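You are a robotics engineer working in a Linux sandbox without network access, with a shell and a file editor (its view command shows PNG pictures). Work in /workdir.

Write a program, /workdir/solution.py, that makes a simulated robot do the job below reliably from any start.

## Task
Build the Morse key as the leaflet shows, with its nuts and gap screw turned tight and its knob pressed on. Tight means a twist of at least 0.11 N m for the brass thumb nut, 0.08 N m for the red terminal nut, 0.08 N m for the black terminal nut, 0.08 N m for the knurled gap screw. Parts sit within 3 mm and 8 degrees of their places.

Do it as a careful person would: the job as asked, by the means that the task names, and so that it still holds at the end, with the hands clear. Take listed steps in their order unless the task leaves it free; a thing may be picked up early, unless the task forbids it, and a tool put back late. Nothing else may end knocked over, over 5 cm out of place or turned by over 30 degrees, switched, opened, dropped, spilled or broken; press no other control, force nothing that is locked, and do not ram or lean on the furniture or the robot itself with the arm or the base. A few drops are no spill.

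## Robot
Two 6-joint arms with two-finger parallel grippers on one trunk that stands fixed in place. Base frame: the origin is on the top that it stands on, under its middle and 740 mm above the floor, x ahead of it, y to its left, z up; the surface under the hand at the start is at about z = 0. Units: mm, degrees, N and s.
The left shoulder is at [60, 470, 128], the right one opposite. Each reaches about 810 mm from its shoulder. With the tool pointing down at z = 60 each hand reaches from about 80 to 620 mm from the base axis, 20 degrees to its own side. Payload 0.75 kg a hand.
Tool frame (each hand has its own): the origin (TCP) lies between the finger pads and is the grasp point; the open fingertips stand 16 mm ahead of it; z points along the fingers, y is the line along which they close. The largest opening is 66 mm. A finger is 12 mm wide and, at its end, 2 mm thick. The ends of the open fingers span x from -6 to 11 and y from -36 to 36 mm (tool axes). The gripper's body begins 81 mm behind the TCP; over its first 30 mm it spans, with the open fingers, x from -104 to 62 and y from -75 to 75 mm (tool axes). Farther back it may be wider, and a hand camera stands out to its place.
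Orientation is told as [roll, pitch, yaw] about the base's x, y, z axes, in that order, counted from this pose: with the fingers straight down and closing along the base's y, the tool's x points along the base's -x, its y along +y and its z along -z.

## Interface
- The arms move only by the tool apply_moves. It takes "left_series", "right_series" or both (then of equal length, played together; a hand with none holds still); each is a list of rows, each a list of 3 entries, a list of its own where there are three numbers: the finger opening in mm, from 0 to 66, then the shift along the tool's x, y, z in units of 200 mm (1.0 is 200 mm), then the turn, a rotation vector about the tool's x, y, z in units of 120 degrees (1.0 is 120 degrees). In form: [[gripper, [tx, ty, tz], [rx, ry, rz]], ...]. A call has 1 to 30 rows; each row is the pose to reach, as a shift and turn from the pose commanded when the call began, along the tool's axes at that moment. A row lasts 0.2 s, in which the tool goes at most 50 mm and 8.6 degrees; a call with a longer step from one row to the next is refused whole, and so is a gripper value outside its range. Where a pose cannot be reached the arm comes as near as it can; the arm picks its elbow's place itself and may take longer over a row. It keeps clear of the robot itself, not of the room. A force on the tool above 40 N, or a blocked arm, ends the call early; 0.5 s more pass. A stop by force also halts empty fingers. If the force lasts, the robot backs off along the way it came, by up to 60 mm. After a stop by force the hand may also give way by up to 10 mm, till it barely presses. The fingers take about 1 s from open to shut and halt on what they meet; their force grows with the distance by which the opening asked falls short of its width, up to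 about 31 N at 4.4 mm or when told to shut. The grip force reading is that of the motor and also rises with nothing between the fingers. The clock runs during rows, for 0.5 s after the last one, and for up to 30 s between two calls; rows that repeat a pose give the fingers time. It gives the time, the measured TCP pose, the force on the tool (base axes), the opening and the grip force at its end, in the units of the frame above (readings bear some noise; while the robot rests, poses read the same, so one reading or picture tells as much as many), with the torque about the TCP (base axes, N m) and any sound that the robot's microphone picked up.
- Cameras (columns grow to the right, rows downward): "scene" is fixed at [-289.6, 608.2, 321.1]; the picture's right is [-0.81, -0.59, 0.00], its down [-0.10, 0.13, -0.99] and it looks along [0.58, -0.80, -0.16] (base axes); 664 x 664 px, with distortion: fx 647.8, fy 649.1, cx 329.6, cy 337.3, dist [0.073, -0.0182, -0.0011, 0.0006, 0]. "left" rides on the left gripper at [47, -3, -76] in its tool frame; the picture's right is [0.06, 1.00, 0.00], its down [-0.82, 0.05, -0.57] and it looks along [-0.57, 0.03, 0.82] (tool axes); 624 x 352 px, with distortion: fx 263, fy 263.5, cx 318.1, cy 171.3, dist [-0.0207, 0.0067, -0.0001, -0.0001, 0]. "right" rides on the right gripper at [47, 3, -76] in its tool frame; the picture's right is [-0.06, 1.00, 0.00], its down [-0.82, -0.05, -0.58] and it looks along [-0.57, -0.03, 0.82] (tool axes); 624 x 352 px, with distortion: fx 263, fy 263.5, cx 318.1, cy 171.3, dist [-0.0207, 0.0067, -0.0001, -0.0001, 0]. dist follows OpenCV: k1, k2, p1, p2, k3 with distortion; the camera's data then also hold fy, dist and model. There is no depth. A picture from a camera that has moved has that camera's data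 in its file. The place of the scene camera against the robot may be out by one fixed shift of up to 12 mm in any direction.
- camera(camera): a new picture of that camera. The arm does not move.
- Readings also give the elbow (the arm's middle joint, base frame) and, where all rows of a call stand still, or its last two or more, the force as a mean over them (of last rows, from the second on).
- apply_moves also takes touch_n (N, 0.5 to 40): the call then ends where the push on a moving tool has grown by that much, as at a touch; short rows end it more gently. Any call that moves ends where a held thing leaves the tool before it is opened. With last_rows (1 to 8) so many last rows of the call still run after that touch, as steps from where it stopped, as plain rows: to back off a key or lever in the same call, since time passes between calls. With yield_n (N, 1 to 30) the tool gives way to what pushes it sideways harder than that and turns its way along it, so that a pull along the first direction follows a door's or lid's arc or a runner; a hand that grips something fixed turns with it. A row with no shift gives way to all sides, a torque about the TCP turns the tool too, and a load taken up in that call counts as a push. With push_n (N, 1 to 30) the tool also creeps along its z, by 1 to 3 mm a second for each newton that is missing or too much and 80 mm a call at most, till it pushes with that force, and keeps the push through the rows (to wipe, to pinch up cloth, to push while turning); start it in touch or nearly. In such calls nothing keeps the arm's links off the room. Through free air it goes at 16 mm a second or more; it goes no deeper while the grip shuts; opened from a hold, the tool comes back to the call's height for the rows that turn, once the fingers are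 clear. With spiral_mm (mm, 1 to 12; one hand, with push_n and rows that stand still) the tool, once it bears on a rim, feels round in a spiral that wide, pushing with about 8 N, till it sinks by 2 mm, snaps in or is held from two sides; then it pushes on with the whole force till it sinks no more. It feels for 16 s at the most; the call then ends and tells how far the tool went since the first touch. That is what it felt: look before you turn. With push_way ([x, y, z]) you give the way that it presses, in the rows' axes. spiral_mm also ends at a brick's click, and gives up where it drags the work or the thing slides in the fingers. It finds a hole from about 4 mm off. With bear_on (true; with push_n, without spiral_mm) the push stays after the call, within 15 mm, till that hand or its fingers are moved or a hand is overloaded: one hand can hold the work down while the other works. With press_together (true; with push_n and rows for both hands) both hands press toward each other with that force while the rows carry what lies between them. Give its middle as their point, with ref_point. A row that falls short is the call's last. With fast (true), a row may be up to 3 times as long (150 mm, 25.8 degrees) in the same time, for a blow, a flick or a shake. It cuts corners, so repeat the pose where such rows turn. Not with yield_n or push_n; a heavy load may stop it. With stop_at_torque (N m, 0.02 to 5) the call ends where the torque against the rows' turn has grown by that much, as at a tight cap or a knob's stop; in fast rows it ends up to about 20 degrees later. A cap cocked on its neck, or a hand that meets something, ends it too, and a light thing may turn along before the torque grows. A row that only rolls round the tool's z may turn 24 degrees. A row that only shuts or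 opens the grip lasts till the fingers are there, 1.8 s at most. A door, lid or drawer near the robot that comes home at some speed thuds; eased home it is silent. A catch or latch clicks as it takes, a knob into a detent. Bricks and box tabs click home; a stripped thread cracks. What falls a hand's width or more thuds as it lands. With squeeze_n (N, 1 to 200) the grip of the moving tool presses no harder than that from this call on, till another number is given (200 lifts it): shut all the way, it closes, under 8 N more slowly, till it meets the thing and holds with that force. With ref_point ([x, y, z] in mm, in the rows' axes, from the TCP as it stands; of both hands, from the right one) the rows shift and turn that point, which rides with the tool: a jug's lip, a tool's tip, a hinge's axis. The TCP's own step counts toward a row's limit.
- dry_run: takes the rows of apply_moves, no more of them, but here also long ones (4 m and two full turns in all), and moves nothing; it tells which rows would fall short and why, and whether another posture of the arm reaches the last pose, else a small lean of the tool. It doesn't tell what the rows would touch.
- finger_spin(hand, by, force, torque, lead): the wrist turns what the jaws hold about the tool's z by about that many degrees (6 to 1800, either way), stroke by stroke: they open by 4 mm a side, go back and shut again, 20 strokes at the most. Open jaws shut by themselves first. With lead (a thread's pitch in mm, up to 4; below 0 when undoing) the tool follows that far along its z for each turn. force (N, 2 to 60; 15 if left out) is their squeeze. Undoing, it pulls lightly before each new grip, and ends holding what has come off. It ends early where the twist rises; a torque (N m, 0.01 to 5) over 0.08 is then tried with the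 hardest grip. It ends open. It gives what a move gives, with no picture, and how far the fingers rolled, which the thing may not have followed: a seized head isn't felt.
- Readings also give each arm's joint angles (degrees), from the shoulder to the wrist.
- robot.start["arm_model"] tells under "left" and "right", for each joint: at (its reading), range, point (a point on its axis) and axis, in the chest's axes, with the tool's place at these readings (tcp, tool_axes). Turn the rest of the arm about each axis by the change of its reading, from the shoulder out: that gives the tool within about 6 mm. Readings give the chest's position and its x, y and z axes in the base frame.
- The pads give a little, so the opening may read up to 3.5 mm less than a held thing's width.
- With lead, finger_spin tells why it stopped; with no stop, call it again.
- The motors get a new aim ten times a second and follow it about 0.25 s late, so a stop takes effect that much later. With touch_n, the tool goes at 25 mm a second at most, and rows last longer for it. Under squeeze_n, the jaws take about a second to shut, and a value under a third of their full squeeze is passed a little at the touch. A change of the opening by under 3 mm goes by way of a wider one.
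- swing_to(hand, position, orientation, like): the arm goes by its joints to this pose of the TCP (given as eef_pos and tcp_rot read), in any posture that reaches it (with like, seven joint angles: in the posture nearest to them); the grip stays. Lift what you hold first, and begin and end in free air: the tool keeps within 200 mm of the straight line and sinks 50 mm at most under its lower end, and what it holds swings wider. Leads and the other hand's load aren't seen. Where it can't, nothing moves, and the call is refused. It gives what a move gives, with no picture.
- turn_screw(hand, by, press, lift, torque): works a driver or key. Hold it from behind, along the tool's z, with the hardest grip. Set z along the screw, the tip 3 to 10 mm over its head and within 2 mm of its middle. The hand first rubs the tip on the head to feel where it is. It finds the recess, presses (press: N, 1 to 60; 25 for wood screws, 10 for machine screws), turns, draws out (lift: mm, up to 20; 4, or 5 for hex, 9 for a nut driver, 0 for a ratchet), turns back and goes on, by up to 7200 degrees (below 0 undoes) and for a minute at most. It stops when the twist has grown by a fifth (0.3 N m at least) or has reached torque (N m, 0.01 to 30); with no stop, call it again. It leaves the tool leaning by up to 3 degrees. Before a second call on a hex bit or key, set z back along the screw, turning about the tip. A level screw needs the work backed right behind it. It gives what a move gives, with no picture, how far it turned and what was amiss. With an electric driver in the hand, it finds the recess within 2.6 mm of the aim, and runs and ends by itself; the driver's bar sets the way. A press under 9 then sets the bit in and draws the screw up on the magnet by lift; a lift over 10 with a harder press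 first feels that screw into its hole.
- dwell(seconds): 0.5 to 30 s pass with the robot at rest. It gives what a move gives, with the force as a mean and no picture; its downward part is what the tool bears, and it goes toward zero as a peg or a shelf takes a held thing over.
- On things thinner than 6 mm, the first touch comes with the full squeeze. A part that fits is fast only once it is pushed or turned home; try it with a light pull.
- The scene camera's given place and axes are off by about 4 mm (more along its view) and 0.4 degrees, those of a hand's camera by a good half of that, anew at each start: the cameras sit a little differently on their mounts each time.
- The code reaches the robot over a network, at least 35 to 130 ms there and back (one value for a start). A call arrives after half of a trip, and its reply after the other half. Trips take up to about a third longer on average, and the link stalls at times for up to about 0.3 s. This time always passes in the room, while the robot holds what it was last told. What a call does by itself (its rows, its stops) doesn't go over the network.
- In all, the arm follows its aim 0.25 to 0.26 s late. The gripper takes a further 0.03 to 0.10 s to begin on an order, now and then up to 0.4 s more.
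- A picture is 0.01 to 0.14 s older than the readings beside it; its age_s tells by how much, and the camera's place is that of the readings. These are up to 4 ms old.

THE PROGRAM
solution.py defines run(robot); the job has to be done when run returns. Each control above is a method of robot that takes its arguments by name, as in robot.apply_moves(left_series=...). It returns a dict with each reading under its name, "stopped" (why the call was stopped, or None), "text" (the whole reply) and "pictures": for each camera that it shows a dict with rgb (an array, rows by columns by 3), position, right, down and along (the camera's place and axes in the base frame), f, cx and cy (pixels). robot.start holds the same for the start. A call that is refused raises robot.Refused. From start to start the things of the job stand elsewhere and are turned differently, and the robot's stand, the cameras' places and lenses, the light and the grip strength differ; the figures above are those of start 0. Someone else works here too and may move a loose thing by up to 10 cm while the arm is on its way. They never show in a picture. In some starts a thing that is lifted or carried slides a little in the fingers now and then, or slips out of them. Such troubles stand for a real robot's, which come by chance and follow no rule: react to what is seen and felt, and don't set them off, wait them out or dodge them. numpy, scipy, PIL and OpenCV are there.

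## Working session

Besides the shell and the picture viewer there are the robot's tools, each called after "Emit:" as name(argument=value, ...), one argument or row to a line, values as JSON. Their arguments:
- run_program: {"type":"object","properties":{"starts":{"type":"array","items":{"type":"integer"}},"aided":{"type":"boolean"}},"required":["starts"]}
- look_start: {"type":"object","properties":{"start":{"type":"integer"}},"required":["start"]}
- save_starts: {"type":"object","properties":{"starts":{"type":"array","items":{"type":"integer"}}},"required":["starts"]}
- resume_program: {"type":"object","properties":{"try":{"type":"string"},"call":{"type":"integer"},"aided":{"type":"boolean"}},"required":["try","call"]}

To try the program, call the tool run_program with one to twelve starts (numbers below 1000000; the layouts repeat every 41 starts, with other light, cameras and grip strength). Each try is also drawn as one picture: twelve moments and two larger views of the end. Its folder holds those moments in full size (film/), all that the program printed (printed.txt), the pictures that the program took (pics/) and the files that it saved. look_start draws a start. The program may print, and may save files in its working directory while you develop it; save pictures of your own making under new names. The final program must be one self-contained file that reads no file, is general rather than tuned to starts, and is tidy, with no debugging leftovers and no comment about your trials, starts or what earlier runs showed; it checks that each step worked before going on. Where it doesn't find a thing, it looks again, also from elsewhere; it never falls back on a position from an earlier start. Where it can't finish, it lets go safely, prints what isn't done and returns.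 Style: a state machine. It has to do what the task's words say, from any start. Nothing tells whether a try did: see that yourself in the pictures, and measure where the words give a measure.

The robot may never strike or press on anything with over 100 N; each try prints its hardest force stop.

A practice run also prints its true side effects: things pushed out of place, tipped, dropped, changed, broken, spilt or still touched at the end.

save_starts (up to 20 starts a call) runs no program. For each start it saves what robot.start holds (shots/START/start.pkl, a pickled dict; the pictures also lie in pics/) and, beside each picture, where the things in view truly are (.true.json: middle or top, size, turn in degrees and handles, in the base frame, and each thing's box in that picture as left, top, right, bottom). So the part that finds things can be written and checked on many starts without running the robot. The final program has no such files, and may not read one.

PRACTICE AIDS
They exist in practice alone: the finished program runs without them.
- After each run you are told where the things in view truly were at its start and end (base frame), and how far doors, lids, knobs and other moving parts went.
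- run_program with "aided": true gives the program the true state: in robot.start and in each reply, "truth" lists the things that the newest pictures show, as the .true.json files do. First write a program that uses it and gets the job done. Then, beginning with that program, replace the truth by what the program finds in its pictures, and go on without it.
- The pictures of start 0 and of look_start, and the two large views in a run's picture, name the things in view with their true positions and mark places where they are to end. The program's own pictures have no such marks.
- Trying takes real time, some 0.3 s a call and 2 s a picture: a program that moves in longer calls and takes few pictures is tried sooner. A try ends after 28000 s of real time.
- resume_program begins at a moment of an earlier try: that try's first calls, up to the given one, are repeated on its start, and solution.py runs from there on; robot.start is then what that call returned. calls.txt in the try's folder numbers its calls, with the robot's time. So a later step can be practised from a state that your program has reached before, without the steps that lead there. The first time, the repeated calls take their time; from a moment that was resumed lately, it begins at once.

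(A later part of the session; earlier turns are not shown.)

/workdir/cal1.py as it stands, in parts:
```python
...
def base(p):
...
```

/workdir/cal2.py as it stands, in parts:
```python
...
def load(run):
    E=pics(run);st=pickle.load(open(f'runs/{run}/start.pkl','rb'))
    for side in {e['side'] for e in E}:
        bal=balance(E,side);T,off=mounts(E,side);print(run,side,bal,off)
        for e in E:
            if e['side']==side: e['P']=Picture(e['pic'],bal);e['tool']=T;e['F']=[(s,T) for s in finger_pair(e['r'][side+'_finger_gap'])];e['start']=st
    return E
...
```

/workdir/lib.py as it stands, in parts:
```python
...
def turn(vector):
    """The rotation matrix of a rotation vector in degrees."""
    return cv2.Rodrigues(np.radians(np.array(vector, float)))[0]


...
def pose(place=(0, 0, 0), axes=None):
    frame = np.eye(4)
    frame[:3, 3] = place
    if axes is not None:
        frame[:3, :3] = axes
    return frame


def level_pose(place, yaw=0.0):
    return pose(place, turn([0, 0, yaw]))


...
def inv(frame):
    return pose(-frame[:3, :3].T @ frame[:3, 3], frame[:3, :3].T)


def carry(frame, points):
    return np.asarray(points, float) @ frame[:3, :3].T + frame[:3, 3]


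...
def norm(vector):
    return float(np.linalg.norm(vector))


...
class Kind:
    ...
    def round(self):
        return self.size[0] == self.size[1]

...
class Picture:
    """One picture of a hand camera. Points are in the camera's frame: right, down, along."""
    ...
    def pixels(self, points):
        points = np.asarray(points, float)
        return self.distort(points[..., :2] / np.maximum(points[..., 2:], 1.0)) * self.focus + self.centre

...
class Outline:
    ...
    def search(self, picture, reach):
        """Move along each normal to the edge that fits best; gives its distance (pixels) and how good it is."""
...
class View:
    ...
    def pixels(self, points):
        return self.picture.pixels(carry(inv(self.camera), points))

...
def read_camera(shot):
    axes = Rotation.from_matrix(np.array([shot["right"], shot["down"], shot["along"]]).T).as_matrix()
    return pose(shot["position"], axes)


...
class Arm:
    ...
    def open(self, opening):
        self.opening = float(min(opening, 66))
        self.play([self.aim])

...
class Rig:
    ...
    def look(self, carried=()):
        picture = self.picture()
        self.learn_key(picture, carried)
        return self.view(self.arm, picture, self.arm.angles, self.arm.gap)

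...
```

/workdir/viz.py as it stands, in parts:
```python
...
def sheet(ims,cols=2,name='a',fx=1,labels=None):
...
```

Emit:
run_program(
  starts=[311,312,330,332,333,335,336,337,338,339],
)

```text
start 311: the program ran to its end; ended at 1440 s after 968 calls; force stops 0; side effects: none; picture: runs/043_start311/film.png
truly, at the start (base frame, mm): contact stud middle [351.0, 159.0, 16.0], turned -55.0 degrees; coil spring middle [522.0, 121.0, 16.0], turned 145.0 degrees; key lever middle [484.0, -64.0, 32.0], turned -90.0 degrees; bearing bridge middle [419.0, 126.0, 22.0], turned -90.0 degrees; finger disc middle [444.0, -239.0, 21.0], turned -90.0 degrees; brass thumb nut middle [234.0, 191.0, 16.0], turned -25.0 degrees; brass thumb nut middle [458.0, 68.0, 16.0], turned 28.0 degrees; knurled gap screw middle [280.0, -47.0, 25.0], turned -106.0 degrees; key knob middle [218.0, -289.0, 23.0], turned 165.0 degrees; red terminal nut middle [190.0, -229.0, 9.0], turned -90.0 degrees; black terminal nut middle [164.0, -3.0, 9.0], turned 153.0 degrees; key base middle [349.0, -60.0, 43.0], turned -90.0 degrees; green work board middle [374.0, -64.0, 14.0], turned -90.0 degrees; morse key leaflet middle [660.0, -153.0, 133.0], turned -92.0 degrees; green t-shirt middle [328.0, -518.0, 42.0]; orange t-shirt middle [278.0, 398.0, 51.0]
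truly, at the end (base frame, mm): key lever middle [350.0, -70.0, 58.0], turned -91.0 degrees; bearing bridge middle [349.0, -46.0, 60.0], turned 0.0 degrees; finger disc middle [348.0, -131.0, 57.0], turned 163.0 degrees; brass thumb nut middle [322.0, -45.0, 70.0], turned 49.0 degrees; brass thumb nut middle [378.0, -45.0, 70.0], turned 3.0 degrees; knurled gap screw middle [351.0, -9.0, 55.0], turned -47.0 degrees; key knob middle [348.0, -131.0, 73.0], turned -106.0 degrees; red terminal nut middle [318.0, 23.0, 46.0], turned -175.0 degrees; black terminal nut middle [382.0, 23.0, 46.0], turned -96.0 degrees; orange t-shirt middle [278.0, 398.0, 51.0]; green t-shirt middle [328.0, -518.0, 42.0]; folded blue t-shirt middle [583.0, 387.0, 29.0], turned -89.0 degrees; key base middle [350.0, -61.0, 43.0], turned -90.0 degrees; green work board middle [375.0, -65.0, 14.0], turned -90.0 degrees; morse key leaflet middle [660.0, -153.0, 133.0], turned -92.0 degrees
coil spring: done
contact stud: done
lever: done
bridge: done
brass thumb nut: done
brass thumb nut: done
gap screw: done
finger disc: done
knob: done
black terminal nut: done
red terminal nut: done
The Morse key is built.

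start 312: the program ran to its end; ended at 1399 s after 988 calls; force stops 0; side effects: none; picture: runs/043_start312/film.png
truly, at the start (base frame, mm): contact stud middle [160.0, -214.0, 7.0], turned 97.0 degrees; coil spring middle [281.0, -28.0, 16.0], turned 177.0 degrees; key lever middle [484.0, -64.0, 32.0], turned -90.0 degrees; bearing bridge middle [419.0, 126.0, 22.0], turned -90.0 degrees; finger disc middle [444.0, -239.0, 21.0], turned -90.0 degrees; brass thumb nut middle [271.0, 176.0, 16.0], turned 50.0 degrees; brass thumb nut middle [457.0, 114.0, 16.0], turned 72.0 degrees; knurled gap screw middle [335.0, -363.0, 16.0], turned 15.0 degrees; key knob middle [256.0, -172.0, 23.0], turned -130.0 degrees; red terminal nut middle [236.0, -269.0, 18.0], turned 176.0 degrees; black terminal nut middle [252.0, 25.0, 18.0], turned -16.0 degrees; key base middle [349.0, -60.0, 43.0], turned -90.0 degrees; green work board middle [374.0, -64.0, 14.0], turned -90.0 degrees; green t-shirt middle [329.0, -518.0, 42.0]; morse key leaflet middle [656.0, -73.0, 133.0], turned -91.0 degrees; orange t-shirt middle [278.0, 398.0, 51.0]
truly, at the end (base frame, mm): key lever middle [350.0, -70.0, 58.0], turned -91.0 degrees; bearing bridge middle [350.0, -45.0, 60.0], turned 0.0 degrees; finger disc middle [348.0, -131.0, 57.0], turned 162.0 degrees; brass thumb nut middle [322.0, -45.0, 70.0], turned -109.0 degrees; brass thumb nut middle [378.0, -45.0, 70.0], turned 1.0 degrees; knurled gap screw middle [351.0, -9.0, 55.0], turned 179.0 degrees; key knob middle [348.0, -131.0, 73.0], turned -42.0 degrees; red terminal nut middle [318.0, 23.0, 46.0], turned 131.0 degrees; black terminal nut middle [382.0, 23.0, 46.0], turned -44.0 degrees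; orange t-shirt middle [278.0, 398.0, 51.0]; green t-shirt middle [329.0, -518.0, 42.0]; folded blue t-shirt middle [582.0, 387.0, 29.0], turned -89.0 degrees; folded blue t-shirt middle [588.0, 394.0, 10.0], turned -91.0 degrees; key base middle [350.0, -61.0, 43.0], turned -90.0 degrees; green work board middle [375.0, -65.0, 14.0], turned -90.0 degrees; morse key leaflet middle [656.0, -73.0, 133.0], turned -91.0 degrees
coil spring: done
contact stud: done
lever: done
bridge: done
brass thumb nut: done
brass thumb nut: done
gap screw: done
finger disc: done
knob: done
black terminal nut: done
red terminal nut: done
The Morse key is built.

start 330: the program ran to its end; ended at 1396 s after 972 calls; force stops 0; side effects: none; picture: runs/043_start330/film.png
truly, at the start (base frame, mm): contact stud middle [525.0, -52.0, 16.0], turned -177.0 degrees; coil spring middle [368.0, 182.0, 16.0], turned -97.0 degrees; key lever middle [484.0, -64.0, 32.0], turned -90.0 degrees; bearing bridge middle [419.0, 126.0, 22.0], turned -90.0 degrees; finger disc middle [444.0, -239.0, 21.0], turned -90.0 degrees; brass thumb nut middle [346.0, 128.0, 16.0], turned 100.0 degrees; brass thumb nut middle [216.0, 126.0, 16.0], turned -37.0 degrees; knurled gap screw middle [395.0, -246.0, 25.0], turned -108.0 degrees; key knob middle [306.0, -318.0, 23.0], turned -86.0 degrees; red terminal nut middle [66.0, -259.0, 9.0], turned -74.0 degrees; black terminal nut middle [486.0, -170.0, 18.0], turned -169.0 degrees; key base middle [349.0, -60.0, 43.0], turned -90.0 degrees; green work board middle [374.0, -64.0, 14.0], turned -90.0 degrees; green t-shirt middle [328.0, -518.0, 42.0]; morse key leaflet middle [658.0, -94.0, 133.0], turned -90.0 degrees; orange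 t-shirt middle [278.0, 398.0, 51.0]
truly, at the end (base frame, mm): contact stud middle [349.0, -115.0, 38.0], turned 33.0 degrees; coil spring middle [350.0, -83.0, 38.0], turned -24.0 degrees; key lever middle [349.0, -68.0, 58.0], turned -90.0 degrees; bearing bridge middle [348.0, -44.0, 60.0], turned 0.0 degrees; finger disc middle [350.0, -129.0, 57.0], turned 173.0 degrees; brass thumb nut middle [321.0, -44.0, 70.0], turned 71.0 degrees; brass thumb nut middle [377.0, -43.0, 70.0], turned -89.0 degrees; knurled gap screw middle [349.0, -7.0, 55.0], turned 144.0 degrees; key knob middle [350.0, -129.0, 73.0], turned -103.0 degrees; red terminal nut middle [317.0, 24.0, 46.0], turned -91.0 degrees; black terminal nut middle [381.0, 25.0, 46.0], turned -139.0 degrees; orange t-shirt middle [278.0, 398.0, 51.0]; green t-shirt middle [328.0, -518.0, 42.0]; key base middle [349.0, -59.0, 43.0], turned -90.0 degrees; green work board middle [374.0, -64.0, 14.0], turned -90.0 degrees; morse key leaflet middle [658.0, -94.0, 133.0], turned -90.0 degrees
coil spring: done
contact stud: done
lever: done
bridge: done
brass thumb nut: done
brass thumb nut: done
gap screw: done
finger disc: it didn't go in
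finger disc: done
knob: done
black terminal nut: done
red terminal nut: done
The Morse key is built.

start 332: the program ran to its end; ended at 1350 s after 923 calls; force stops 0; side effects: none; picture: runs/043_start332/film.png
truly, at the start (base frame, mm): contact stud middle [370.0, 133.0, 16.0], turned 123.0 degrees; coil spring middle [164.0, -35.0, 7.0], turned -58.0 degrees; key lever middle [484.0, -64.0, 32.0], turned -90.0 degrees; bearing bridge middle [419.0, 126.0, 22.0], turned -90.0 degrees; finger disc middle [444.0, -239.0, 21.0], turned -90.0 degrees; brass thumb nut middle [183.0, -207.0, 7.0], turned 167.0 degrees; brass thumb nut middle [432.0, 64.0, 16.0], turned -90.0 degrees; knurled gap screw middle [262.0, -366.0, 16.0], turned -58.0 degrees; key knob middle [260.0, -121.0, 23.0], turned -169.0 degrees; red terminal nut middle [169.0, 77.0, 9.0], turned 43.0 degrees; key base middle [349.0, -60.0, 43.0], turned -90.0 degrees; green work board middle [374.0, -64.0, 14.0], turned -90.0 degrees; green t-shirt middle [328.0, -518.0, 42.0]; orange t-shirt middle [278.0, 398.0, 51.0]; morse key leaflet middle [651.0, -56.0, 133.0], turned -90.0 degrees
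truly, at the end (base frame, mm): key lever middle [348.0, -69.0, 58.0], turned -89.0 degrees; bearing bridge middle [348.0, -44.0, 60.0], turned 1.0 degrees; finger disc middle [349.0, -130.0, 57.0], turned 155.0 degrees; brass thumb nut middle [319.0, -45.0, 70.0], turned 120.0 degrees; brass thumb nut middle [375.0, -44.0, 70.0], turned -172.0 degrees; knurled gap screw middle [347.0, -8.0, 55.0], turned -177.0 degrees; key knob middle [349.0, -130.0, 73.0], turned -88.0 degrees; red terminal nut middle [314.0, 23.0, 46.0], turned 137.0 degrees; black terminal nut middle [378.0, 24.0, 46.0], turned -82.0 degrees; orange t-shirt middle [278.0, 398.0, 51.0]; green t-shirt middle [328.0, -518.0, 42.0]; folded blue t-shirt middle [583.0, 387.0, 29.0], turned -89.0 degrees; key base middle [348.0, -60.0, 43.0], turned -89.0 degrees; green work board middle [374.0, -64.0, 14.0], turned -90.0 degrees
coil spring: done
contact stud: done
lever: done
bridge: done
brass thumb nut: done
brass thumb nut: stopped in row 8 (left hand): the held thing left the tool; the commanded pose is now the measured one
brass thumb nut: it has left the fingers
brass thumb nut: done
gap screw: done
finger disc: done
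knob: it is gone
knob: not at the place where it was seen
knob: done
black terminal nut: done
red terminal nut: done
The Morse key is built.

start 333: the program ran to its end; ended at 1476 s after 994 calls; force stops 0; side effects: none; picture: runs/043_start333/film.png
truly, at the start (base frame, mm): contact stud middle [377.0, 165.0, 16.0], turned -88.0 degrees; coil spring middle [263.0, 200.0, 16.0], turned 41.0 degrees; key lever middle [484.0, -64.0, 32.0], turned -90.0 degrees; bearing bridge middle [419.0, 126.0, 22.0], turned -90.0 degrees; finger disc middle [444.0, -239.0, 21.0], turned -90.0 degrees; brass thumb nut middle [138.0, -174.0, 7.0], turned -25.0 degrees; brass thumb nut middle [271.0, 163.0, 16.0], turned 60.0 degrees; key knob middle [372.0, -353.0, 23.0], turned 90.0 degrees; red terminal nut middle [384.0, -211.0, 18.0], turned 110.0 degrees; black terminal nut middle [256.0, -339.0, 18.0], turned 55.0 degrees; key base middle [349.0, -60.0, 43.0], turned -90.0 degrees; green work board middle [374.0, -64.0, 14.0], turned -90.0 degrees; green t-shirt middle [328.0, -518.0, 42.0]; morse key leaflet middle [662.0, -148.0, 133.0], turned -92.0 degrees; orange t-shirt middle [278.0, 398.0, 51.0]
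truly, at the end (base frame, mm): coil spring middle [349.0, -84.0, 38.0], turned -155.0 degrees; key lever middle [350.0, -69.0, 58.0], turned -89.0 degrees; bearing bridge middle [350.0, -45.0, 60.0], turned -179.0 degrees; finger disc middle [351.0, -130.0, 57.0], turned 163.0 degrees; brass thumb nut middle [377.0, -44.0, 70.0], turned -65.0 degrees; brass thumb nut middle [321.0, -45.0, 70.0], turned 52.0 degrees; knurled gap screw middle [349.0, -8.0, 55.0], turned -14.0 degrees; key knob middle [350.0, -130.0, 73.0], turned -180.0 degrees; red terminal nut middle [317.0, 23.0, 46.0], turned 38.0 degrees; black terminal nut middle [381.0, 24.0, 46.0], turned -36.0 degrees; orange t-shirt middle [278.0, 398.0, 51.0]; green t-shirt middle [328.0, -518.0, 42.0]; folded blue t-shirt middle [583.0, 387.0, 29.0], turned -89.0 degrees; folded blue t-shirt middle [588.0, 393.0, 10.0], turned -91.0 degrees; key base middle [349.0, -61.0, 43.0], turned -90.0 degrees; green work board middle [374.0, -64.0, 14.0], turned -90.0 degrees
coil spring: done
contact stud: done
lever: done
bridge: done
brass thumb nut: done
brass thumb nut: done
gap screw: done
finger disc: done
knob: done
black terminal nut: done
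red terminal nut: done
The Morse key is built.

start 335: the program ran to its end; ended at 1421 s after 1005 calls; force stops 0; side effects: none; picture: runs/043_start335/film.png
truly, at the start (base frame, mm): contact stud middle [522.0, -99.0, 16.0], turned -109.0 degrees; key lever middle [484.0, -64.0, 32.0], turned -90.0 degrees; bearing bridge middle [419.0, 126.0, 22.0], turned -90.0 degrees; finger disc middle [444.0, -239.0, 21.0], turned -90.0 degrees; brass thumb nut middle [375.0, 81.0, 16.0], turned -105.0 degrees; brass thumb nut middle [146.0, 30.0, 7.0], turned 17.0 degrees; knurled gap screw middle [203.0, -210.0, 16.0], turned 153.0 degrees; key knob middle [470.0, -317.0, 23.0], turned -88.0 degrees; red terminal nut middle [154.0, -118.0, 9.0], turned 150.0 degrees; black terminal nut middle [230.0, -92.0, 18.0], turned 169.0 degrees; key base middle [349.0, -60.0, 43.0], turned -90.0 degrees; green work board middle [374.0, -64.0, 14.0], turned -90.0 degrees; green t-shirt middle [329.0, -518.0, 42.0]; morse key leaflet middle [649.0, -26.0, 133.0], turned -89.0 degrees
truly, at the end (base frame, mm): coil spring middle [348.0, -85.0, 38.0], turned -125.0 degrees; key lever middle [348.0, -70.0, 58.0], turned -91.0 degrees; bearing bridge middle [347.0, -45.0, 60.0], turned 0.0 degrees; finger disc middle [347.0, -131.0, 57.0], turned 162.0 degrees; brass thumb nut middle [320.0, -46.0, 70.0], turned -152.0 degrees; brass thumb nut middle [376.0, -45.0, 70.0], turned -40.0 degrees; knurled gap screw middle [348.0, -9.0, 55.0], turned 59.0 degrees; key knob middle [347.0, -131.0, 73.0], turned 178.0 degrees; red terminal nut middle [315.0, 22.0, 46.0], turned 58.0 degrees; black terminal nut middle [379.0, 23.0, 46.0], turned -60.0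 degrees; orange t-shirt middle [278.0, 398.0, 51.0]; green t-shirt middle [329.0, -518.0, 42.0]; folded blue t-shirt middle [582.0, 387.0, 29.0], turned -89.0 degrees; folded blue t-shirt middle [588.0, 394.0, 10.0], turned -91.0 degrees; key base middle [348.0, -61.0, 43.0], turned -90.0 degrees; green work board middle [374.0, -64.0, 14.0], turned -90.0 degrees
coil spring: done
contact stud: it is gone
contact stud: done
lever: not at the place where it was seen
lever: done
bridge: done
brass thumb nut: done
brass thumb nut: not at the place where it was seen
brass thumb nut: done
gap screw: done
finger disc: done
knob: done
black terminal nut: done
red terminal nut: done
The Morse key is built.

start 336: the program ran to its end; ended at 1365 s after 921 calls; force stops 0; side effects: none; picture: runs/043_start336/film.png
truly, at the start (base frame, mm): contact stud middle [252.0, -85.0, 16.0], turned -2.0 degrees; coil spring middle [228.0, 110.0, 16.0], turned 21.0 degrees; key lever middle [484.0, -64.0, 32.0], turned -90.0 degrees; bearing bridge middle [419.0, 126.0, 22.0], turned -90.0 degrees; finger disc middle [444.0, -239.0, 21.0], turned -90.0 degrees; brass thumb nut middle [460.0, 208.0, 16.0], turned -88.0 degrees; brass thumb nut middle [128.0, 8.0, 7.0], turned -79.0 degrees; knurled gap screw middle [396.0, -288.0, 25.0], turned 164.0 degrees; key knob middle [140.0, -54.0, 14.0], turned -119.0 degrees; red terminal nut middle [361.0, -235.0, 18.0], turned 92.0 degrees; black terminal nut middle [234.0, -122.0, 18.0], turned 127.0 degrees; key base middle [349.0, -60.0, 43.0], turned -90.0 degrees; green work board middle [374.0, -64.0, 14.0], turned -90.0 degrees; green t-shirt middle [329.0, -518.0, 42.0]; morse key leaflet middle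 [665.0, -24.0, 133.0], turned -88.0 degrees; orange t-shirt middle [278.0, 398.0, 51.0]
truly, at the end (base frame, mm): coil spring middle [349.0, -84.0, 38.0], turned 51.0 degrees; key lever middle [349.0, -69.0, 58.0], turned -90.0 degrees; bearing bridge middle [350.0, -45.0, 60.0], turned 0.0 degrees; finger disc middle [350.0, -130.0, 57.0], turned 135.0 degrees; brass thumb nut middle [321.0, -44.0, 70.0], turned -31.0 degrees; brass thumb nut middle [377.0, -44.0, 70.0], turned 123.0 degrees; knurled gap screw middle [349.0, -8.0, 55.0], turned 82.0 degrees; key knob middle [350.0, -130.0, 73.0], turned 92.0 degrees; red terminal nut middle [316.0, 24.0, 46.0], turned 66.0 degrees; black terminal nut middle [380.0, 24.0, 46.0], turned 45.0 degrees; orange t-shirt middle [278.0, 398.0, 51.0]; green t-shirt middle [329.0, -518.0, 42.0]; folded blue t-shirt middle [582.0, 387.0, 29.0], turned -89.0 degrees; folded blue t-shirt middle [588.0, 394.0, 10.0], turned -91.0 degrees; key base middle [349.0, -60.0, 43.0], turned -90.0 degrees; green work board middle [374.0, -64.0, 14.0], turned -90.0 degrees
coil spring: done
contact stud: done
lever: stopped in row 8 (right hand): the held thing left the tool; the commanded pose is now the measured one
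lever: it has left the fingers
lever: done
bridge: done
brass thumb nut: it is gone
brass thumb nut: not at the place where it was seen
brass thumb nut: done
brass thumb nut: done
gap screw: done
finger disc: done
knob: done
black terminal nut: done
red terminal nut: done
The Morse key is built.

start 337: the program ran to its end; ended at 1377 s after 976 calls; force stops 0; side effects: none; picture: runs/043_start337/film.png
truly, at the start (base frame, mm): contact stud middle [487.0, 183.0, 16.0], turned 57.0 degrees; coil spring middle [465.0, 148.0, 16.0], turned -150.0 degrees; key lever middle [484.0, -64.0, 32.0], turned -90.0 degrees; bearing bridge middle [419.0, 126.0, 22.0], turned -90.0 degrees; finger disc middle [444.0, -239.0, 21.0], turned -90.0 degrees; brass thumb nut middle [477.0, 93.0, 16.0], turned 165.0 degrees; brass thumb nut middle [505.0, 46.0, 16.0], turned -62.0 degrees; knurled gap screw middle [520.0, -263.0, 25.0], turned 28.0 degrees; key knob middle [235.0, -147.0, 23.0], turned 77.0 degrees; red terminal nut middle [234.0, 39.0, 18.0], turned 13.0 degrees; black terminal nut middle [178.0, 31.0, 9.0], turned -39.0 degrees; key base middle [349.0, -60.0, 43.0], turned -90.0 degrees; green work board middle [374.0, -64.0, 14.0], turned -90.0 degrees; orange t-shirt middle [278.0, 398.0, 51.0]; morse key leaflet middle [669.0, -17.0, 133.0], turned -91.0 degrees; folded blue t-shirt middle [583.0, 387.0, 29.0], turned -89.0 degrees
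truly, at the end (base frame, mm): contact stud middle [350.0, -116.0, 38.0], turned -108.0 degrees; coil spring middle [350.0, -84.0, 38.0], turned -144.0 degrees; key lever middle [350.0, -69.0, 58.0], turned -89.0 degrees; bearing bridge middle [350.0, -45.0, 60.0], turned 0.0 degrees; finger disc middle [351.0, -130.0, 57.0], turned 156.0 degrees; brass thumb nut middle [321.0, -44.0, 70.0], turned 99.0 degrees; brass thumb nut middle [377.0, -44.0, 70.0], turned -81.0 degrees; knurled gap screw middle [348.0, -8.0, 55.0], turned 121.0 degrees; key knob middle [351.0, -130.0, 73.0], turned 77.0 degrees; red terminal nut middle [318.0, 24.0, 46.0], turned -151.0 degrees; black terminal nut middle [382.0, 24.0, 46.0], turned 100.0 degrees; orange t-shirt middle [278.0, 398.0, 51.0]; green t-shirt middle [328.0, -518.0, 42.0]; folded blue t-shirt middle [583.0, 387.0, 29.0], turned -89.0 degrees; key base middle [349.0, -60.0, 43.0], turned -90.0 degrees; green work board middle [374.0, -64.0, 14.0], turned -90.0 degrees
coil spring: done
contact stud: done
lever: done
bridge: done
brass thumb nut: done
brass thumb nut: done
gap screw: it didn't go in
gap screw: done
finger disc: done
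knob: done
black terminal nut: done
red terminal nut: done
The Morse key is built.

start 338: the program ran to its end; ended at 1555 s after 980 calls; force stops 0; side effects: none; picture: runs/043_start338/film.png
truly, at the start (base frame, mm): contact stud middle [348.0, 194.0, 16.0], turned -178.0 degrees; coil spring middle [416.0, -160.0, 16.0], turned -76.0 degrees; key lever middle [484.0, -64.0, 32.0], turned -90.0 degrees; bearing bridge middle [419.0, 126.0, 22.0], turned -90.0 degrees; finger disc middle [444.0, -239.0, 21.0], turned -90.0 degrees; brass thumb nut middle [262.0, 186.0, 16.0], turned -9.0 degrees; brass thumb nut middle [58.0, 75.0, 7.0], turned -34.0 degrees; knurled gap screw middle [179.0, -252.0, 16.0], turned -178.0 degrees; key knob middle [463.0, -310.0, 23.0], turned -75.0 degrees; red terminal nut middle [215.0, -200.0, 18.0], turned -122.0 degrees; black terminal nut middle [289.0, -334.0, 18.0], turned 32.0 degrees; key base middle [349.0, -60.0, 43.0], turned -90.0 degrees; green work board middle [374.0, -64.0, 14.0], turned -90.0 degrees; green t-shirt middle [328.0, -518.0, 42.0]; morse key leaflet middle [663.0, -93.0, 133.0], turned -92.0 degrees; orange t-shirt middle [278.0, 398.0, 51.0]
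truly, at the end (base frame, mm): contact stud middle [349.0, -117.0, 38.0], turned 138.0 degrees; key lever middle [349.0, -69.0, 58.0], turned -91.0 degrees; bearing bridge middle [348.0, -45.0, 60.0], turned 0.0 degrees; finger disc middle [347.0, -130.0, 57.0], turned 164.0 degrees; brass thumb nut middle [321.0, -45.0, 70.0], turned 19.0 degrees; brass thumb nut middle [377.0, -44.0, 70.0], turned 14.0 degrees; knurled gap screw middle [350.0, -8.0, 55.0], turned 166.0 degrees; key knob middle [348.0, -130.0, 73.0], turned -166.0 degrees; red terminal nut middle [317.0, 23.0, 46.0], turned 109.0 degrees; black terminal nut middle [381.0, 24.0, 46.0], turned -86.0 degrees; orange t-shirt middle [278.0, 398.0, 51.0]; green t-shirt middle [328.0, -518.0, 42.0]; folded blue t-shirt middle [583.0, 387.0, 29.0], turned -89.0 degrees; key base middle [349.0, -60.0, 43.0], turned -90.0 degrees; green work board middle [374.0, -64.0, 14.0], turned -90.0 degrees; morse key leaflet middle [663.0, -93.0, 133.0], turned -92.0 degrees
coil spring: done
contact stud: it is gone
contact stud: done
lever: done
bridge: done
brass thumb nut: done
brass thumb nut: done
gap screw: done
finger disc: done
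knob: done
black terminal nut: done
red terminal nut: done
The Morse key is built.

start 339: the program ran to its end; ended at 1345 s after 909 calls; force stops 0; side effects: none; picture: runs/043_start339/film.png
truly, at the start (base frame, mm): contact stud middle [235.0, -73.0, 16.0], turned 11.0 degrees; coil spring middle [543.0, -32.0, 7.0], turned 155.0 degrees; key lever middle [484.0, -64.0, 32.0], turned -90.0 degrees; bearing bridge middle [419.0, 126.0, 22.0], turned -90.0 degrees; finger disc middle [444.0, -239.0, 21.0], turned -90.0 degrees; brass thumb nut middle [171.0, -196.0, 7.0], turned -69.0 degrees; brass thumb nut middle [427.0, -13.0, 16.0], turned 63.0 degrees; knurled gap screw middle [269.0, 116.0, 25.0], turned 40.0 degrees; key knob middle [373.0, -229.0, 23.0], turned 17.0 degrees; red terminal nut middle [137.0, 1.0, 9.0], turned -124.0 degrees; black terminal nut middle [240.0, -174.0, 18.0], turned 135.0 degrees; key base middle [349.0, -60.0, 43.0], turned -90.0 degrees; green work board middle [374.0, -64.0, 14.0], turned -90.0 degrees; green t-shirt middle [329.0, -518.0, 42.0]; morse key leaflet middle [666.0, -94.0, 133.0], turned -90.0 degrees; orange t-shirt middle [278.0, 398.0, 51.0]
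truly, at the end (base frame, mm): key lever middle [349.0, -70.0, 58.0], turned -91.0 degrees; bearing bridge middle [350.0, -44.0, 60.0], turned 0.0 degrees; finger disc middle [349.0, -130.0, 57.0], turned 135.0 degrees; brass thumb nut middle [377.0, -45.0, 70.0], turned 122.0 degrees; brass thumb nut middle [321.0, -45.0, 70.0], turned 6.0 degrees; knurled gap screw middle [350.0, -9.0, 55.0], turned 25.0 degrees; key knob middle [348.0, -131.0, 73.0], turned -30.0 degrees; red terminal nut middle [317.0, 23.0, 46.0], turned 164.0 degrees; black terminal nut middle [381.0, 23.0, 46.0], turned 35.0 degrees; orange t-shirt middle [278.0, 398.0, 51.0]; green t-shirt middle [329.0, -518.0, 42.0]; folded blue t-shirt middle [582.0, 387.0, 29.0], turned -89.0 degrees; key base middle [349.0, -61.0, 43.0], turned -90.0 degrees; green work board middle [375.0, -64.0, 14.0], turned -90.0 degrees; morse key leaflet middle [666.0, -94.0, 133.0], turned -90.0 degrees
coil spring: not at the place where it was seen
coil spring: not at the place where it was seen
coil spring: done
contact stud: done
lever: done
bridge: done
brass thumb nut: done
brass thumb nut: done
gap screw: done
finger disc: done
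knob: done
black terminal nut: done
red terminal nut: done
The Morse key is built.
```

```bash
cd /workdir; cmp solution.py keep/sol_043.py && echo "solution.py = the version run in 043"; ls runs/043_start311 | head; ls runs/043_start311/film | head -20; grep -n -i "torque" runs/043_start311/calls.txt | tail -6 | cut -c1-420; tail -3 runs/043_start311/calls.txt | cut -c1-300; cat en.py | head -30
```

```text
solution.py = the version run in 043
calls.txt
film
film.png
pics
printed.txt
solution.py
00_0s.png
01_42s.png
02_106s.png
03_159s.png
04_226s.png
05_357s.png
06_494s.png
07_753s.png
08_881s.png
09_1034s.png
10_1272s.png
11_1440s.png
966 1436.3 s swing_to
967 1436.5 s camera
968 1440.3 s apply_moves
"en.py PAT: last true pose of each part against its place in the base's frame"
import pickle,sys,glob,numpy as np
from lib import *
PL={'spring':[(24,0,38)],'stud':[(56,0,38)],'key lever':[(10,0,58)],'bridge':[(-16,0,60)],'thumb':[(-16,28,70),(-16,-28,70)],'gap screw':[(-52,0,55)],'disc':[(71,0,57)],'key knob':[(71,0,73)],'black term':[(-84,32,46)],'red term':[(-84,-32,46)]}
for d in sorted(glob.glob(f'/workdir/runs/{sys.argv[1]}*')):
    L=pickle.load(open(d+'/log.pkl','rb'));last={};base=None
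    for nm,k,r in L:
        T=r.get('truth');T=(T['things'] if isinstance(T,dict) else T) or []
        base=next((t for t in T if t['name']=='key base'),base)
        for key in PL:
            ts=[t for t in T if key in t['name']]
            if len(ts)==len(PL[key]) and base:
                M=inv(level_pose((*base['centre'][:2],0),base['yaw']));last[key]=[(min(norm(carry(M,t['centre'])-p) for p in PL[key]),t['tilt']) for t in ts]
    print(d.split('/')[-1],' '.join(f"{k.split()[-1][:3]} {max(a for a,b in v):.1f}/{max(b for a,b in v)}" for k,v in last.items()))
```

View /workdir/runs/043_start336/film.png

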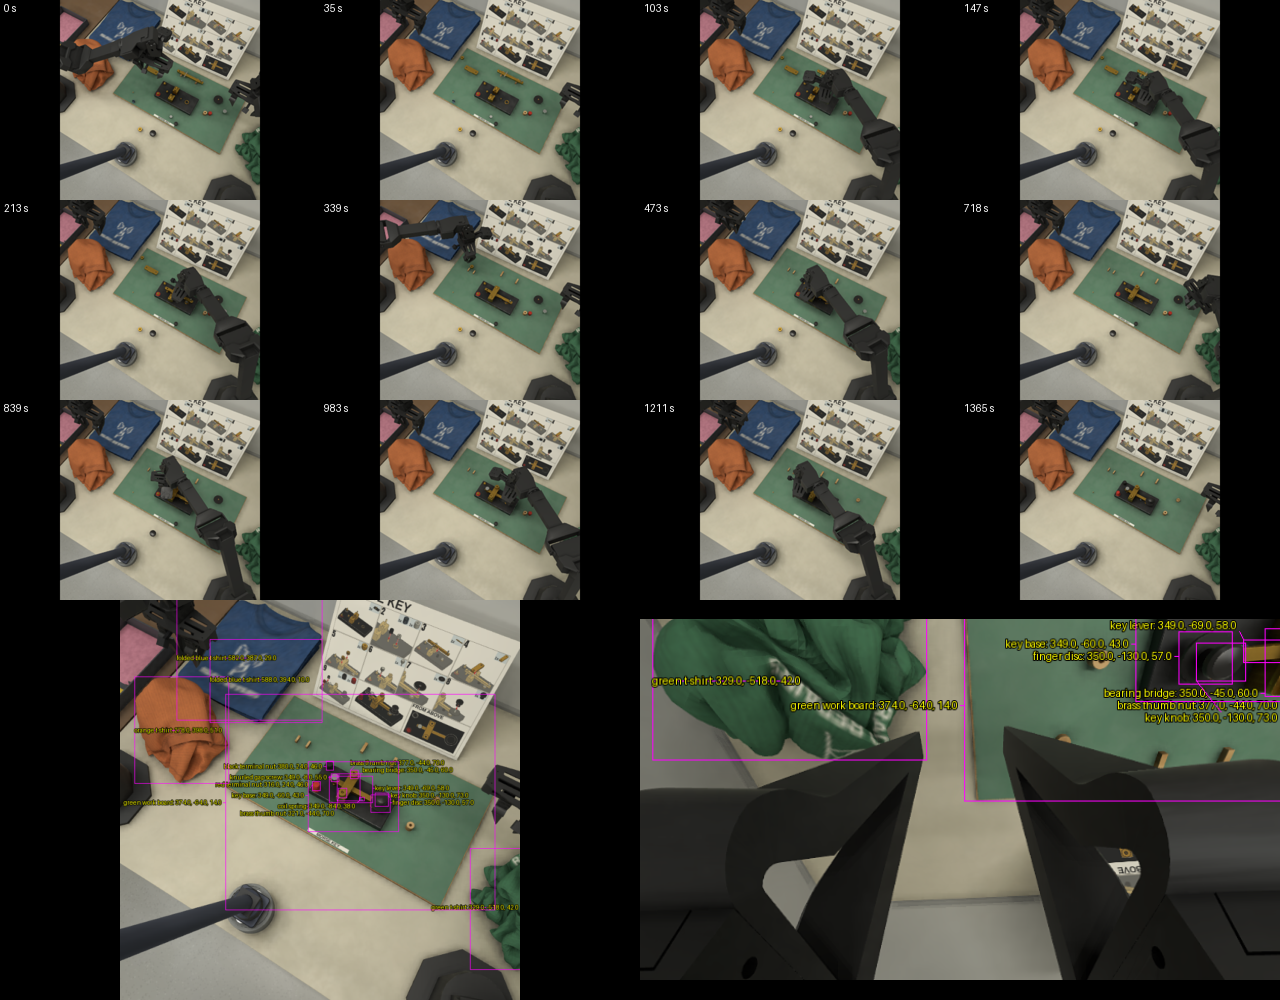

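```bash
cd /workdir; export OMP_NUM_THREADS=1 OPENBLAS_NUM_THREADS=1; head -3 runs/043_start311/printed.txt | cut -c1-200
cat > ends.py <<'E'
"offsets of the true end places (as told after a run) in the base's frame"
from lib import *
N='spring stud lever bridge disc thumb thumb gap knob red black'.split()
PL=dict(spring=[(24,0,38)],stud=[(56,0,38)],lever=[(10,0,58)],bridge=[(-16,0,60)],thumb=[(-16,28,70),(-16,-28,70)],gap=[(-52,0,55)],disc=[(71,0,57)],knob=[(71,0,73)],black=[(-84,32,46)],red=[(-84,-32,46)])
import sys
for l in open(sys.argv[1]):
    s,base,*P=l.split('|');x,y,yaw=map(float,base.split());M=inv(level_pose((x,y,0),yaw));out=[];w=0
    for n,p in zip(N,P):
        if p.strip()=='-': out.append(f'{n} unseen');continue
        d=min(norm(carry(M,np.array(p.split(),float))-q) for q in PL[n]);w=max(w,d);out.append(f'{n} {d:.1f}')
    print(s,f'worst {w:.1f} |',' '.join(out))
E
cat > /tmp/e043.txt <<'E'
311|350 -61 -90|-|-|350 -70 58|349 -46 60|348 -131 57|322 -45 70|378 -45 70|351 -9 55|348 -131 73|318 23 46|382 23 46
312|350 -61 -90|-|-|350 -70 58|350 -45 60|348 -131 57|322 -45 70|378 -45 70|351 -9 55|348 -131 73|318 23 46|382 23 46
330|349 -59 -90|350 -83 38|349 -115 38|349 -68 58|348 -44 60|350 -129 57|321 -44 70|377 -43 70|349 -7 55|350 -129 73|317 24 46|381 25 46
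332|348 -60 -89|-|-|348 -69 58|348 -44 60|349 -130 57|319 -45 70|375 -44 70|347 -8 55|349 -130 73|314 23 46|378 24 46
333|349 -61 -90|349 -84 38|-|350 -69 58|350 -45 60|351 -130 57|377 -44 70|321 -45 70|349 -8 55|350 -130 73|317 23 46|381 24 46
335|348 -61 -90|348 -85 38|-|348 -70 58|347 -45 60|347 -131 57|320 -46 70|376 -45 70|348 -9 55|347 -131 73|315 22 46|379 23 46
336|349 -60 -90|349 -84 38|-|349 -69 58|350 -45 60|350 -130 57|321 -44 70|377 -44 70|349 -8 55|350 -130 73|316 24 46|380 24 46
337|349 -60 -90|350 -84 38|350 -116 38|350 -69 58|350 -45 60|351 -130 57|321 -44 70|377 -44 70|348 -8 55|351 -130 73|318 24 46|382 24 46
338|349 -60 -90|-|349 -117 38|349 -69 58|348 -45 60|347 -130 57|321 -45 70|377 -44 70|350 -8 55|348 -130 73|317 23 46|381 24 46
339|349 -61 -90|-|-|349 -70 58|350 -44 60|349 -130 57|377 -45 70|321 -45 70|350 -9 55|348 -131 73|317 23 46|381 23 46
E
python3 ends.py /tmp/e043.txt | cut -c1-170
```

```text
coil spring: done
contact stud: done
lever: done
311 worst 2.2 | spring unseen stud unseen lever 1.0 bridge 1.4 disc 2.2 thumb 0.0 thumb 0.0 gap 1.0 knob 2.2 red 0.0 black 0.0
312 worst 2.2 | spring unseen stud unseen lever 1.0 bridge 0.0 disc 2.2 thumb 0.0 thumb 0.0 gap 1.0 knob 2.2 red 0.0 black 0.0
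330 worst 1.4 | spring 1.0 stud 0.0 lever 1.0 bridge 1.4 disc 1.4 thumb 1.0 thumb 0.0 gap 0.0 knob 1.4 red 1.0 black 0.0
332 worst 1.0 | spring unseen stud unseen lever 1.0 bridge 0.3 disc 1.0 thumb 0.9 thumb 0.9 gap 0.1 knob 1.0 red 0.7 black 0.8
333 worst 2.8 | spring 1.0 stud unseen lever 2.2 bridge 1.0 disc 2.8 thumb 1.0 thumb 0.0 gap 1.0 knob 2.2 red 0.0 black 1.0
335 worst 1.4 | spring 0.0 stud unseen lever 1.0 bridge 1.0 disc 1.4 thumb 1.0 thumb 0.0 gap 0.0 knob 1.4 red 1.4 black 1.0
336 worst 1.4 | spring 0.0 stud unseen lever 1.0 bridge 1.4 disc 1.4 thumb 0.0 thumb 0.0 gap 0.0 knob 1.4 red 1.0 black 1.0
337 worst 2.2 | spring 1.0 stud 1.0 lever 1.4 bridge 1.4 disc 2.2 thumb 0.0 thumb 0.0 gap 1.0 knob 2.2 red 1.0 black 1.0
338 worst 2.2 | spring unseen stud 1.0 lever 1.0 bridge 1.4 disc 2.2 thumb 1.0 thumb 0.0 gap 1.0 knob 1.4 red 1.0 black 0.0
339 worst 2.0 | spring unseen stud unseen lever 1.0 bridge 1.4 disc 2.0 thumb 0.0 thumb 0.0 gap 1.0 knob 1.4 red 0.0 black 0.0
```

```bash
cd /workdir; export OMP_NUM_THREADS=1 OPENBLAS_NUM_THREADS=1; python3 - <<'E' 2>&1 | cut -c1-330 | head -60
import pickle,glob,numpy as np
rows=[];shown=0
for d in sorted(glob.glob('runs/042_*')):
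    L=pickle.load(open(d+'/log.pkl','rb'))
    for i,(n,k,r) in enumerate(L):
        if k.get('stop_at_torque')==0.15:
            s='left' if 'left_series' in k else 'right'
            if shown<3: print(r['stopped']);print('   ',r['text'][:600].replace('\n',' ; '));shown+=1
            rows.append((L[i-1][2][s+'_wrist_torque'][2],r[s+'_wrist_torque'][2],r[s+'_joint angles'][6]-L[i-1][2][s+'_joint angles'][6],bool(r['stopped'])))
R=np.array(rows);print(len(R),'stopped',R[:,3].sum());print('Tz before',np.sort(R[:,0]).round(2).tolist());print('Tz after',np.sort(R[:,1]).round(2).tolist());print('turned',np.sort(R[:,2]).round(0).tolist())
E
```

```text
stopped in row 4 (right hand): the torque grew by the amount asked; the commanded pose is now the measured one
    time: 593.8 ; left_eef_pos: [338.6, 347.4, 268.0] ; left_tcp_rot: [-3.7, -0.1, -0.2] ; left_ft_force: [-0.4, 0.3, -0.1] ; left_wrist_torque: [0.0, 0.02, 0.0] ; left_finger_gap: 31.3 ; left_grasp_force: 0.0 ; left_joint angles: [21.5, -11.0, 0.0, 94.6, 3.4, 95.0, 21.6] ; left_elbow: [59.6, 467.8, 435.3] ; right_eef_pos: [322.
None
    time: 720.1 ; left_eef_pos: [338.6, 347.4, 268.0] ; left_tcp_rot: [-3.7, -0.1, -0.2] ; left_ft_force: [-0.3, -0.2, -0.2] ; left_wrist_torque: [-0.02, -0.01, -0.04] ; left_finger_gap: 31.3 ; left_grasp_force: 0.1 ; left_joint angles: [21.5, -11.0, 0.0, 94.6, 3.4, 95.0, 21.6] ; left_elbow: [59.6, 467.8, 435.3] ; right_eef_pos:
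stopped in row 9 (right hand): the torque grew by the amount asked; the commanded pose is now the measured one
    time: 778.7 ; left_eef_pos: [338.6, 347.4, 268.0] ; left_tcp_rot: [-3.7, -0.1, -0.2] ; left_ft_force: [-0.2, 0.3, -1.1] ; left_wrist_torque: [0.01, -0.01, -0.02] ; left_finger_gap: 31.3 ; left_grasp_force: 0.1 ; left_joint angles: [21.5, -11.0, 0.0, 94.6, 3.4, 95.0, 21.6] ; left_elbow: [59.6, 467.8, 435.3] ; right_eef_pos: [
66 stopped 50.0
Tz before [-0.08, -0.07, -0.06, -0.06, -0.05, -0.04, -0.03, -0.03, -0.03, -0.03, -0.03, -0.02, -0.02, -0.01, -0.01, -0.01, -0.01, -0.01, -0.01, -0.01, -0.01, -0.01, -0.01, -0.01, -0.01, 0.0, 0.0, 0.0, 0.0, 0.0, 0.0, 0.0, 0.0, 0.0, 0.0, 0.0, 0.01, 0.01, 0.01, 0.01, 0.01, 0.01, 0.01, 0.01, 0.01, 0.02, 0.02, 0.02, 0.02, 0.02, 0.02,
Tz after [-0.18, -0.18, -0.17, -0.17, -0.16, -0.15, -0.15, -0.15, -0.14, -0.14, -0.14, -0.14, -0.13, -0.13, -0.12, -0.11, -0.11, -0.1, -0.1, -0.1, -0.1, -0.08, -0.08, -0.08, -0.08, -0.07, -0.07, -0.07, -0.07, -0.07, -0.07, -0.06, -0.06, -0.06, -0.06, -0.05, -0.05, -0.05, -0.03, -0.03, -0.03, -0.02, -0.02, -0.02, -0.02, -0.02, -0
turned [-60.0, -35.0, -32.0, -32.0, -25.0, -25.0, -20.0, -18.0, -18.0, -16.0, -14.0, -12.0, -12.0, -11.0, -8.0, -8.0, -7.0, -7.0, -2.0, -2.0, -1.0, 1.0, 1.0, 1.0, 2.0, 2.0, 3.0, 5.0, 6.0, 6.0, 6.0, 6.0, 6.0, 7.0, 7.0, 8.0, 9.0, 12.0, 12.0, 15.0, 16.0, 18.0, 18.0, 19.0, 20.0, 20.0, 21.0, 22.0, 28.0, 28.0, 38.0, 59.0, 59.0, 59.0, 
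```

```bash
cd /workdir; export OMP_NUM_THREADS=1 OPENBLAS_NUM_THREADS=1; ls runs/043_start311/pics | sed -n '1,8p'; cat runs/043_start311/pics/$(ls runs/043_start311/pics | grep json | sed -n 30p) | tr -d ' \n' | cut -c1-500; echo; python3 - <<'E'
import glob,re
from lib import *
np.set_printoptions(precision=1,suppress=True)
for f in sorted(glob.glob('runs/04[2]*/log.txt')+glob.glob('runs/038*/log.txt')):
    out=[];name=None;last={}
    for l in open(f):
        m=re.match(r'\[\d+\] t=\d+ (.*): (\w+)',l)
        if m: name=m[1]
        m=re.search(r'lever q(\S+) n\d+ \[(.*?)\] \[(.*?)\]',l)
        if m and float(m[1])>.3:
            at=pose(np.array(m[2].split(),float),turn(np.array(m[3].split(),float)));last[name]=carry(at,[61,0,10])[:2]-[71,0]
    print(f[5:17],' '.join(f'{k[:5]} {v}' for k,v in last.items()))
E
```

```text
000_left.json
000_left.png
000_right.json
000_right.png
000_scene.json
000_scene.png
003_right.json
003_right.png
{"position":[362.9,-88.1,188.6],"right":[-0.6781,-0.7333,0.0498],"down":[-0.6944,0.6614,0.2833],"along":[-0.2407,0.1575,-0.9577],"f":263.0,"cx":318.1,"cy":171.3,"fy":263.5,"dist":[-0.0207,0.0067,-0.0001,-0.0001,0],"model":"radial","age_s":0.022}

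038_start246 bridg [-0.5  0.2] brass [-0.  -1.1] gap s [-0.  -0.6] finge [-0.  -0.6] knob [-0.   0.2] black [-0.   0.2] red t [-0.1 -0.3]
038_start247 bridg [ 0.  -0.2] brass [-0.  -0.1]
038_start249 bridg [-0.6  0.4] brass [-0.  0.] gap s [-0.  -0.2] finge [-0.  -0.2] knob [-0.   1.2] black [-0.2  1.7] red t [-0.   0.5]
038_start259 bridg [-0.4  0.4] brass [-0.3  1.3] gap s [ 0.  -0.8] finge [ 0.  -0.8] knob [-0.   1.5] black [-0.7  1.7]
038_start260 bridg [-0.2  0.1] brass [-0.1 -0.3] gap s [-0.6 -0.4] finge [-0.  -0.2] knob [0.  0.3] black [0.  0.3] red t [-0.4 -0.1]
038_start264 bridg [-0.3 -0.2] brass [-0.1  0.1] gap s [-0.7 -0.2]
038_start272 bridg [-0.2  0.5] brass [-0.   0.1] gap s [-0.8  0.2] finge [-0.8  0.2] knob [-0.   1.6] black [-0.9  1.5] red t [-0.   1.6]
038_start283 bridg [-0.7  0. ] brass [-0.4  0.8] gap s [ 0.  -0.3] finge [ 0.  -0.3] knob [-0.   0.1] black [-0.   0.1]
042_start293 bridg [-0.8  0.1] brass [-0.3  0.9] gap s [-0.  -0.2] finge [-0.  -0.2] knob [-0.   0.7] black [-0.9  1.6] red t [-0.2  1.6]
042_start299 bridg [-0.3 -0.9] brass [-0.  -1.2] gap s [-0.  -0.5] knob [-0.   0.3] black [-0.1  0. ] red t [-0.   0.2]
042_start302 bridg [-0.6  1.5] brass [-0.   0.1] gap s [-0.  -0.4] finge [-0.  -0.4] knob [-0.  -0.4] black [-0.1  0.4] red t [-0.2 -1.7]
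042_start303 bridg [-0.4  1. ] brass [-0.5  1.4] gap s [-0.  -0.3] finge [-0.  -0.3] knob [-0.   0.4] black [-0.3  0.3] red t [-0.1  0.1]
042_start304 brass [-0.  -0.1] gap s [-0.5  1.3] finge [-0.5  1.3] knob [-0.   1.9] black [-1.  1.] red t [-0.  -0.2]
042_start306 bridg [-0.6  0.2] brass [-0.1 -0. ] gap s [-0.8 -0.2] finge [-0. -0.] knob [-0.   0.7] black [-1.   0.1] red t [-0.3  0.2]
042_start307 bridg [-0.4 -0.1] brass [-0.   0.2] gap s [-0.5 -0.8] finge [-0.5 -0.8] knob [-0.  0.] black [-0.4 -0.3] red t [-0.1 -0.1]
042_start308 bridg [-0.3  0.1] brass [-0.   0.4] gap s [-0.  -1.6] finge [-0.  -1.6] knob [-0. -0.] black [-1.  -0.5] red t [-0.  -0.1]
042_start309 bridg [-0.5 -0.2] brass [-0.  -0.4] gap s [-0.  -0.4] finge [-0.  -0.4] knob [-0.   1.8] black [0.1 1.6] red t [-0.2  2. ]
042_start310 bridg [-0.5 -0.1] brass [-0.   0.5] gap s [-0.6 -0.6] knob [-0.   1.2] black [-1.   0.9] red t [-0.3  0.9]
```

```bash
cd /workdir; export OMP_NUM_THREADS=1 OPENBLAS_NUM_THREADS=1; cat > st.py <<'E'
"the ring and the pin in the last near picture before the lever is fetched"
import glob,json,sys,viz
from lib import *
ims=[];lab=[]
for d in sorted(glob.glob(f'runs/{sys.argv[1]}_*')):
    near=None;visits=0;was=False
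    for f in sorted(glob.glob(d+'/pics/*.json'),key=lambda f:int(f.split('/')[-1].split('_')[0]))[17:]:
        j=json.load(open(f));cam=read_camera(j);look=cam[:3,3]+cam[:3,2]*(30-cam[2,3])/cam[2,2]
        if cam[2,3]>175: continue
        if norm(look[:2]-[349,-116])<32 and cam[2,3]<150: near=f,j,cam
        elif near and norm(look[:2]-[484,-64])<30: break
    f,j,cam=near;rgb=cv2.imread(f[:-4]+'png')[...,::-1];p=Picture(dict(j,rgb=rgb)).pixels(carry(inv(cam),[349,-104,38])).astype(int)
    ims.append(np.pad(rgb,((90,90),(90,90),(0,0)))[p[1]:p[1]+180,p[0]:p[0]+180]);lab.append(d[14:]+' '+f.split('/')[-1][:3])
viz.sheet(ims,5,fx=1.7,labels=lab)
E
python3 st.py 043 2>&1 | tail -3
```

```text
    f,j,cam=near;rgb=cv2.imread(f[:-4]+'png')[...,::-1];p=Picture(dict(j,rgb=rgb)).pixels(carry(inv(cam),[349,-104,38])).astype(int)
    ^^^^^^^
TypeError: cannot unpack non-iterable NoneType object
```

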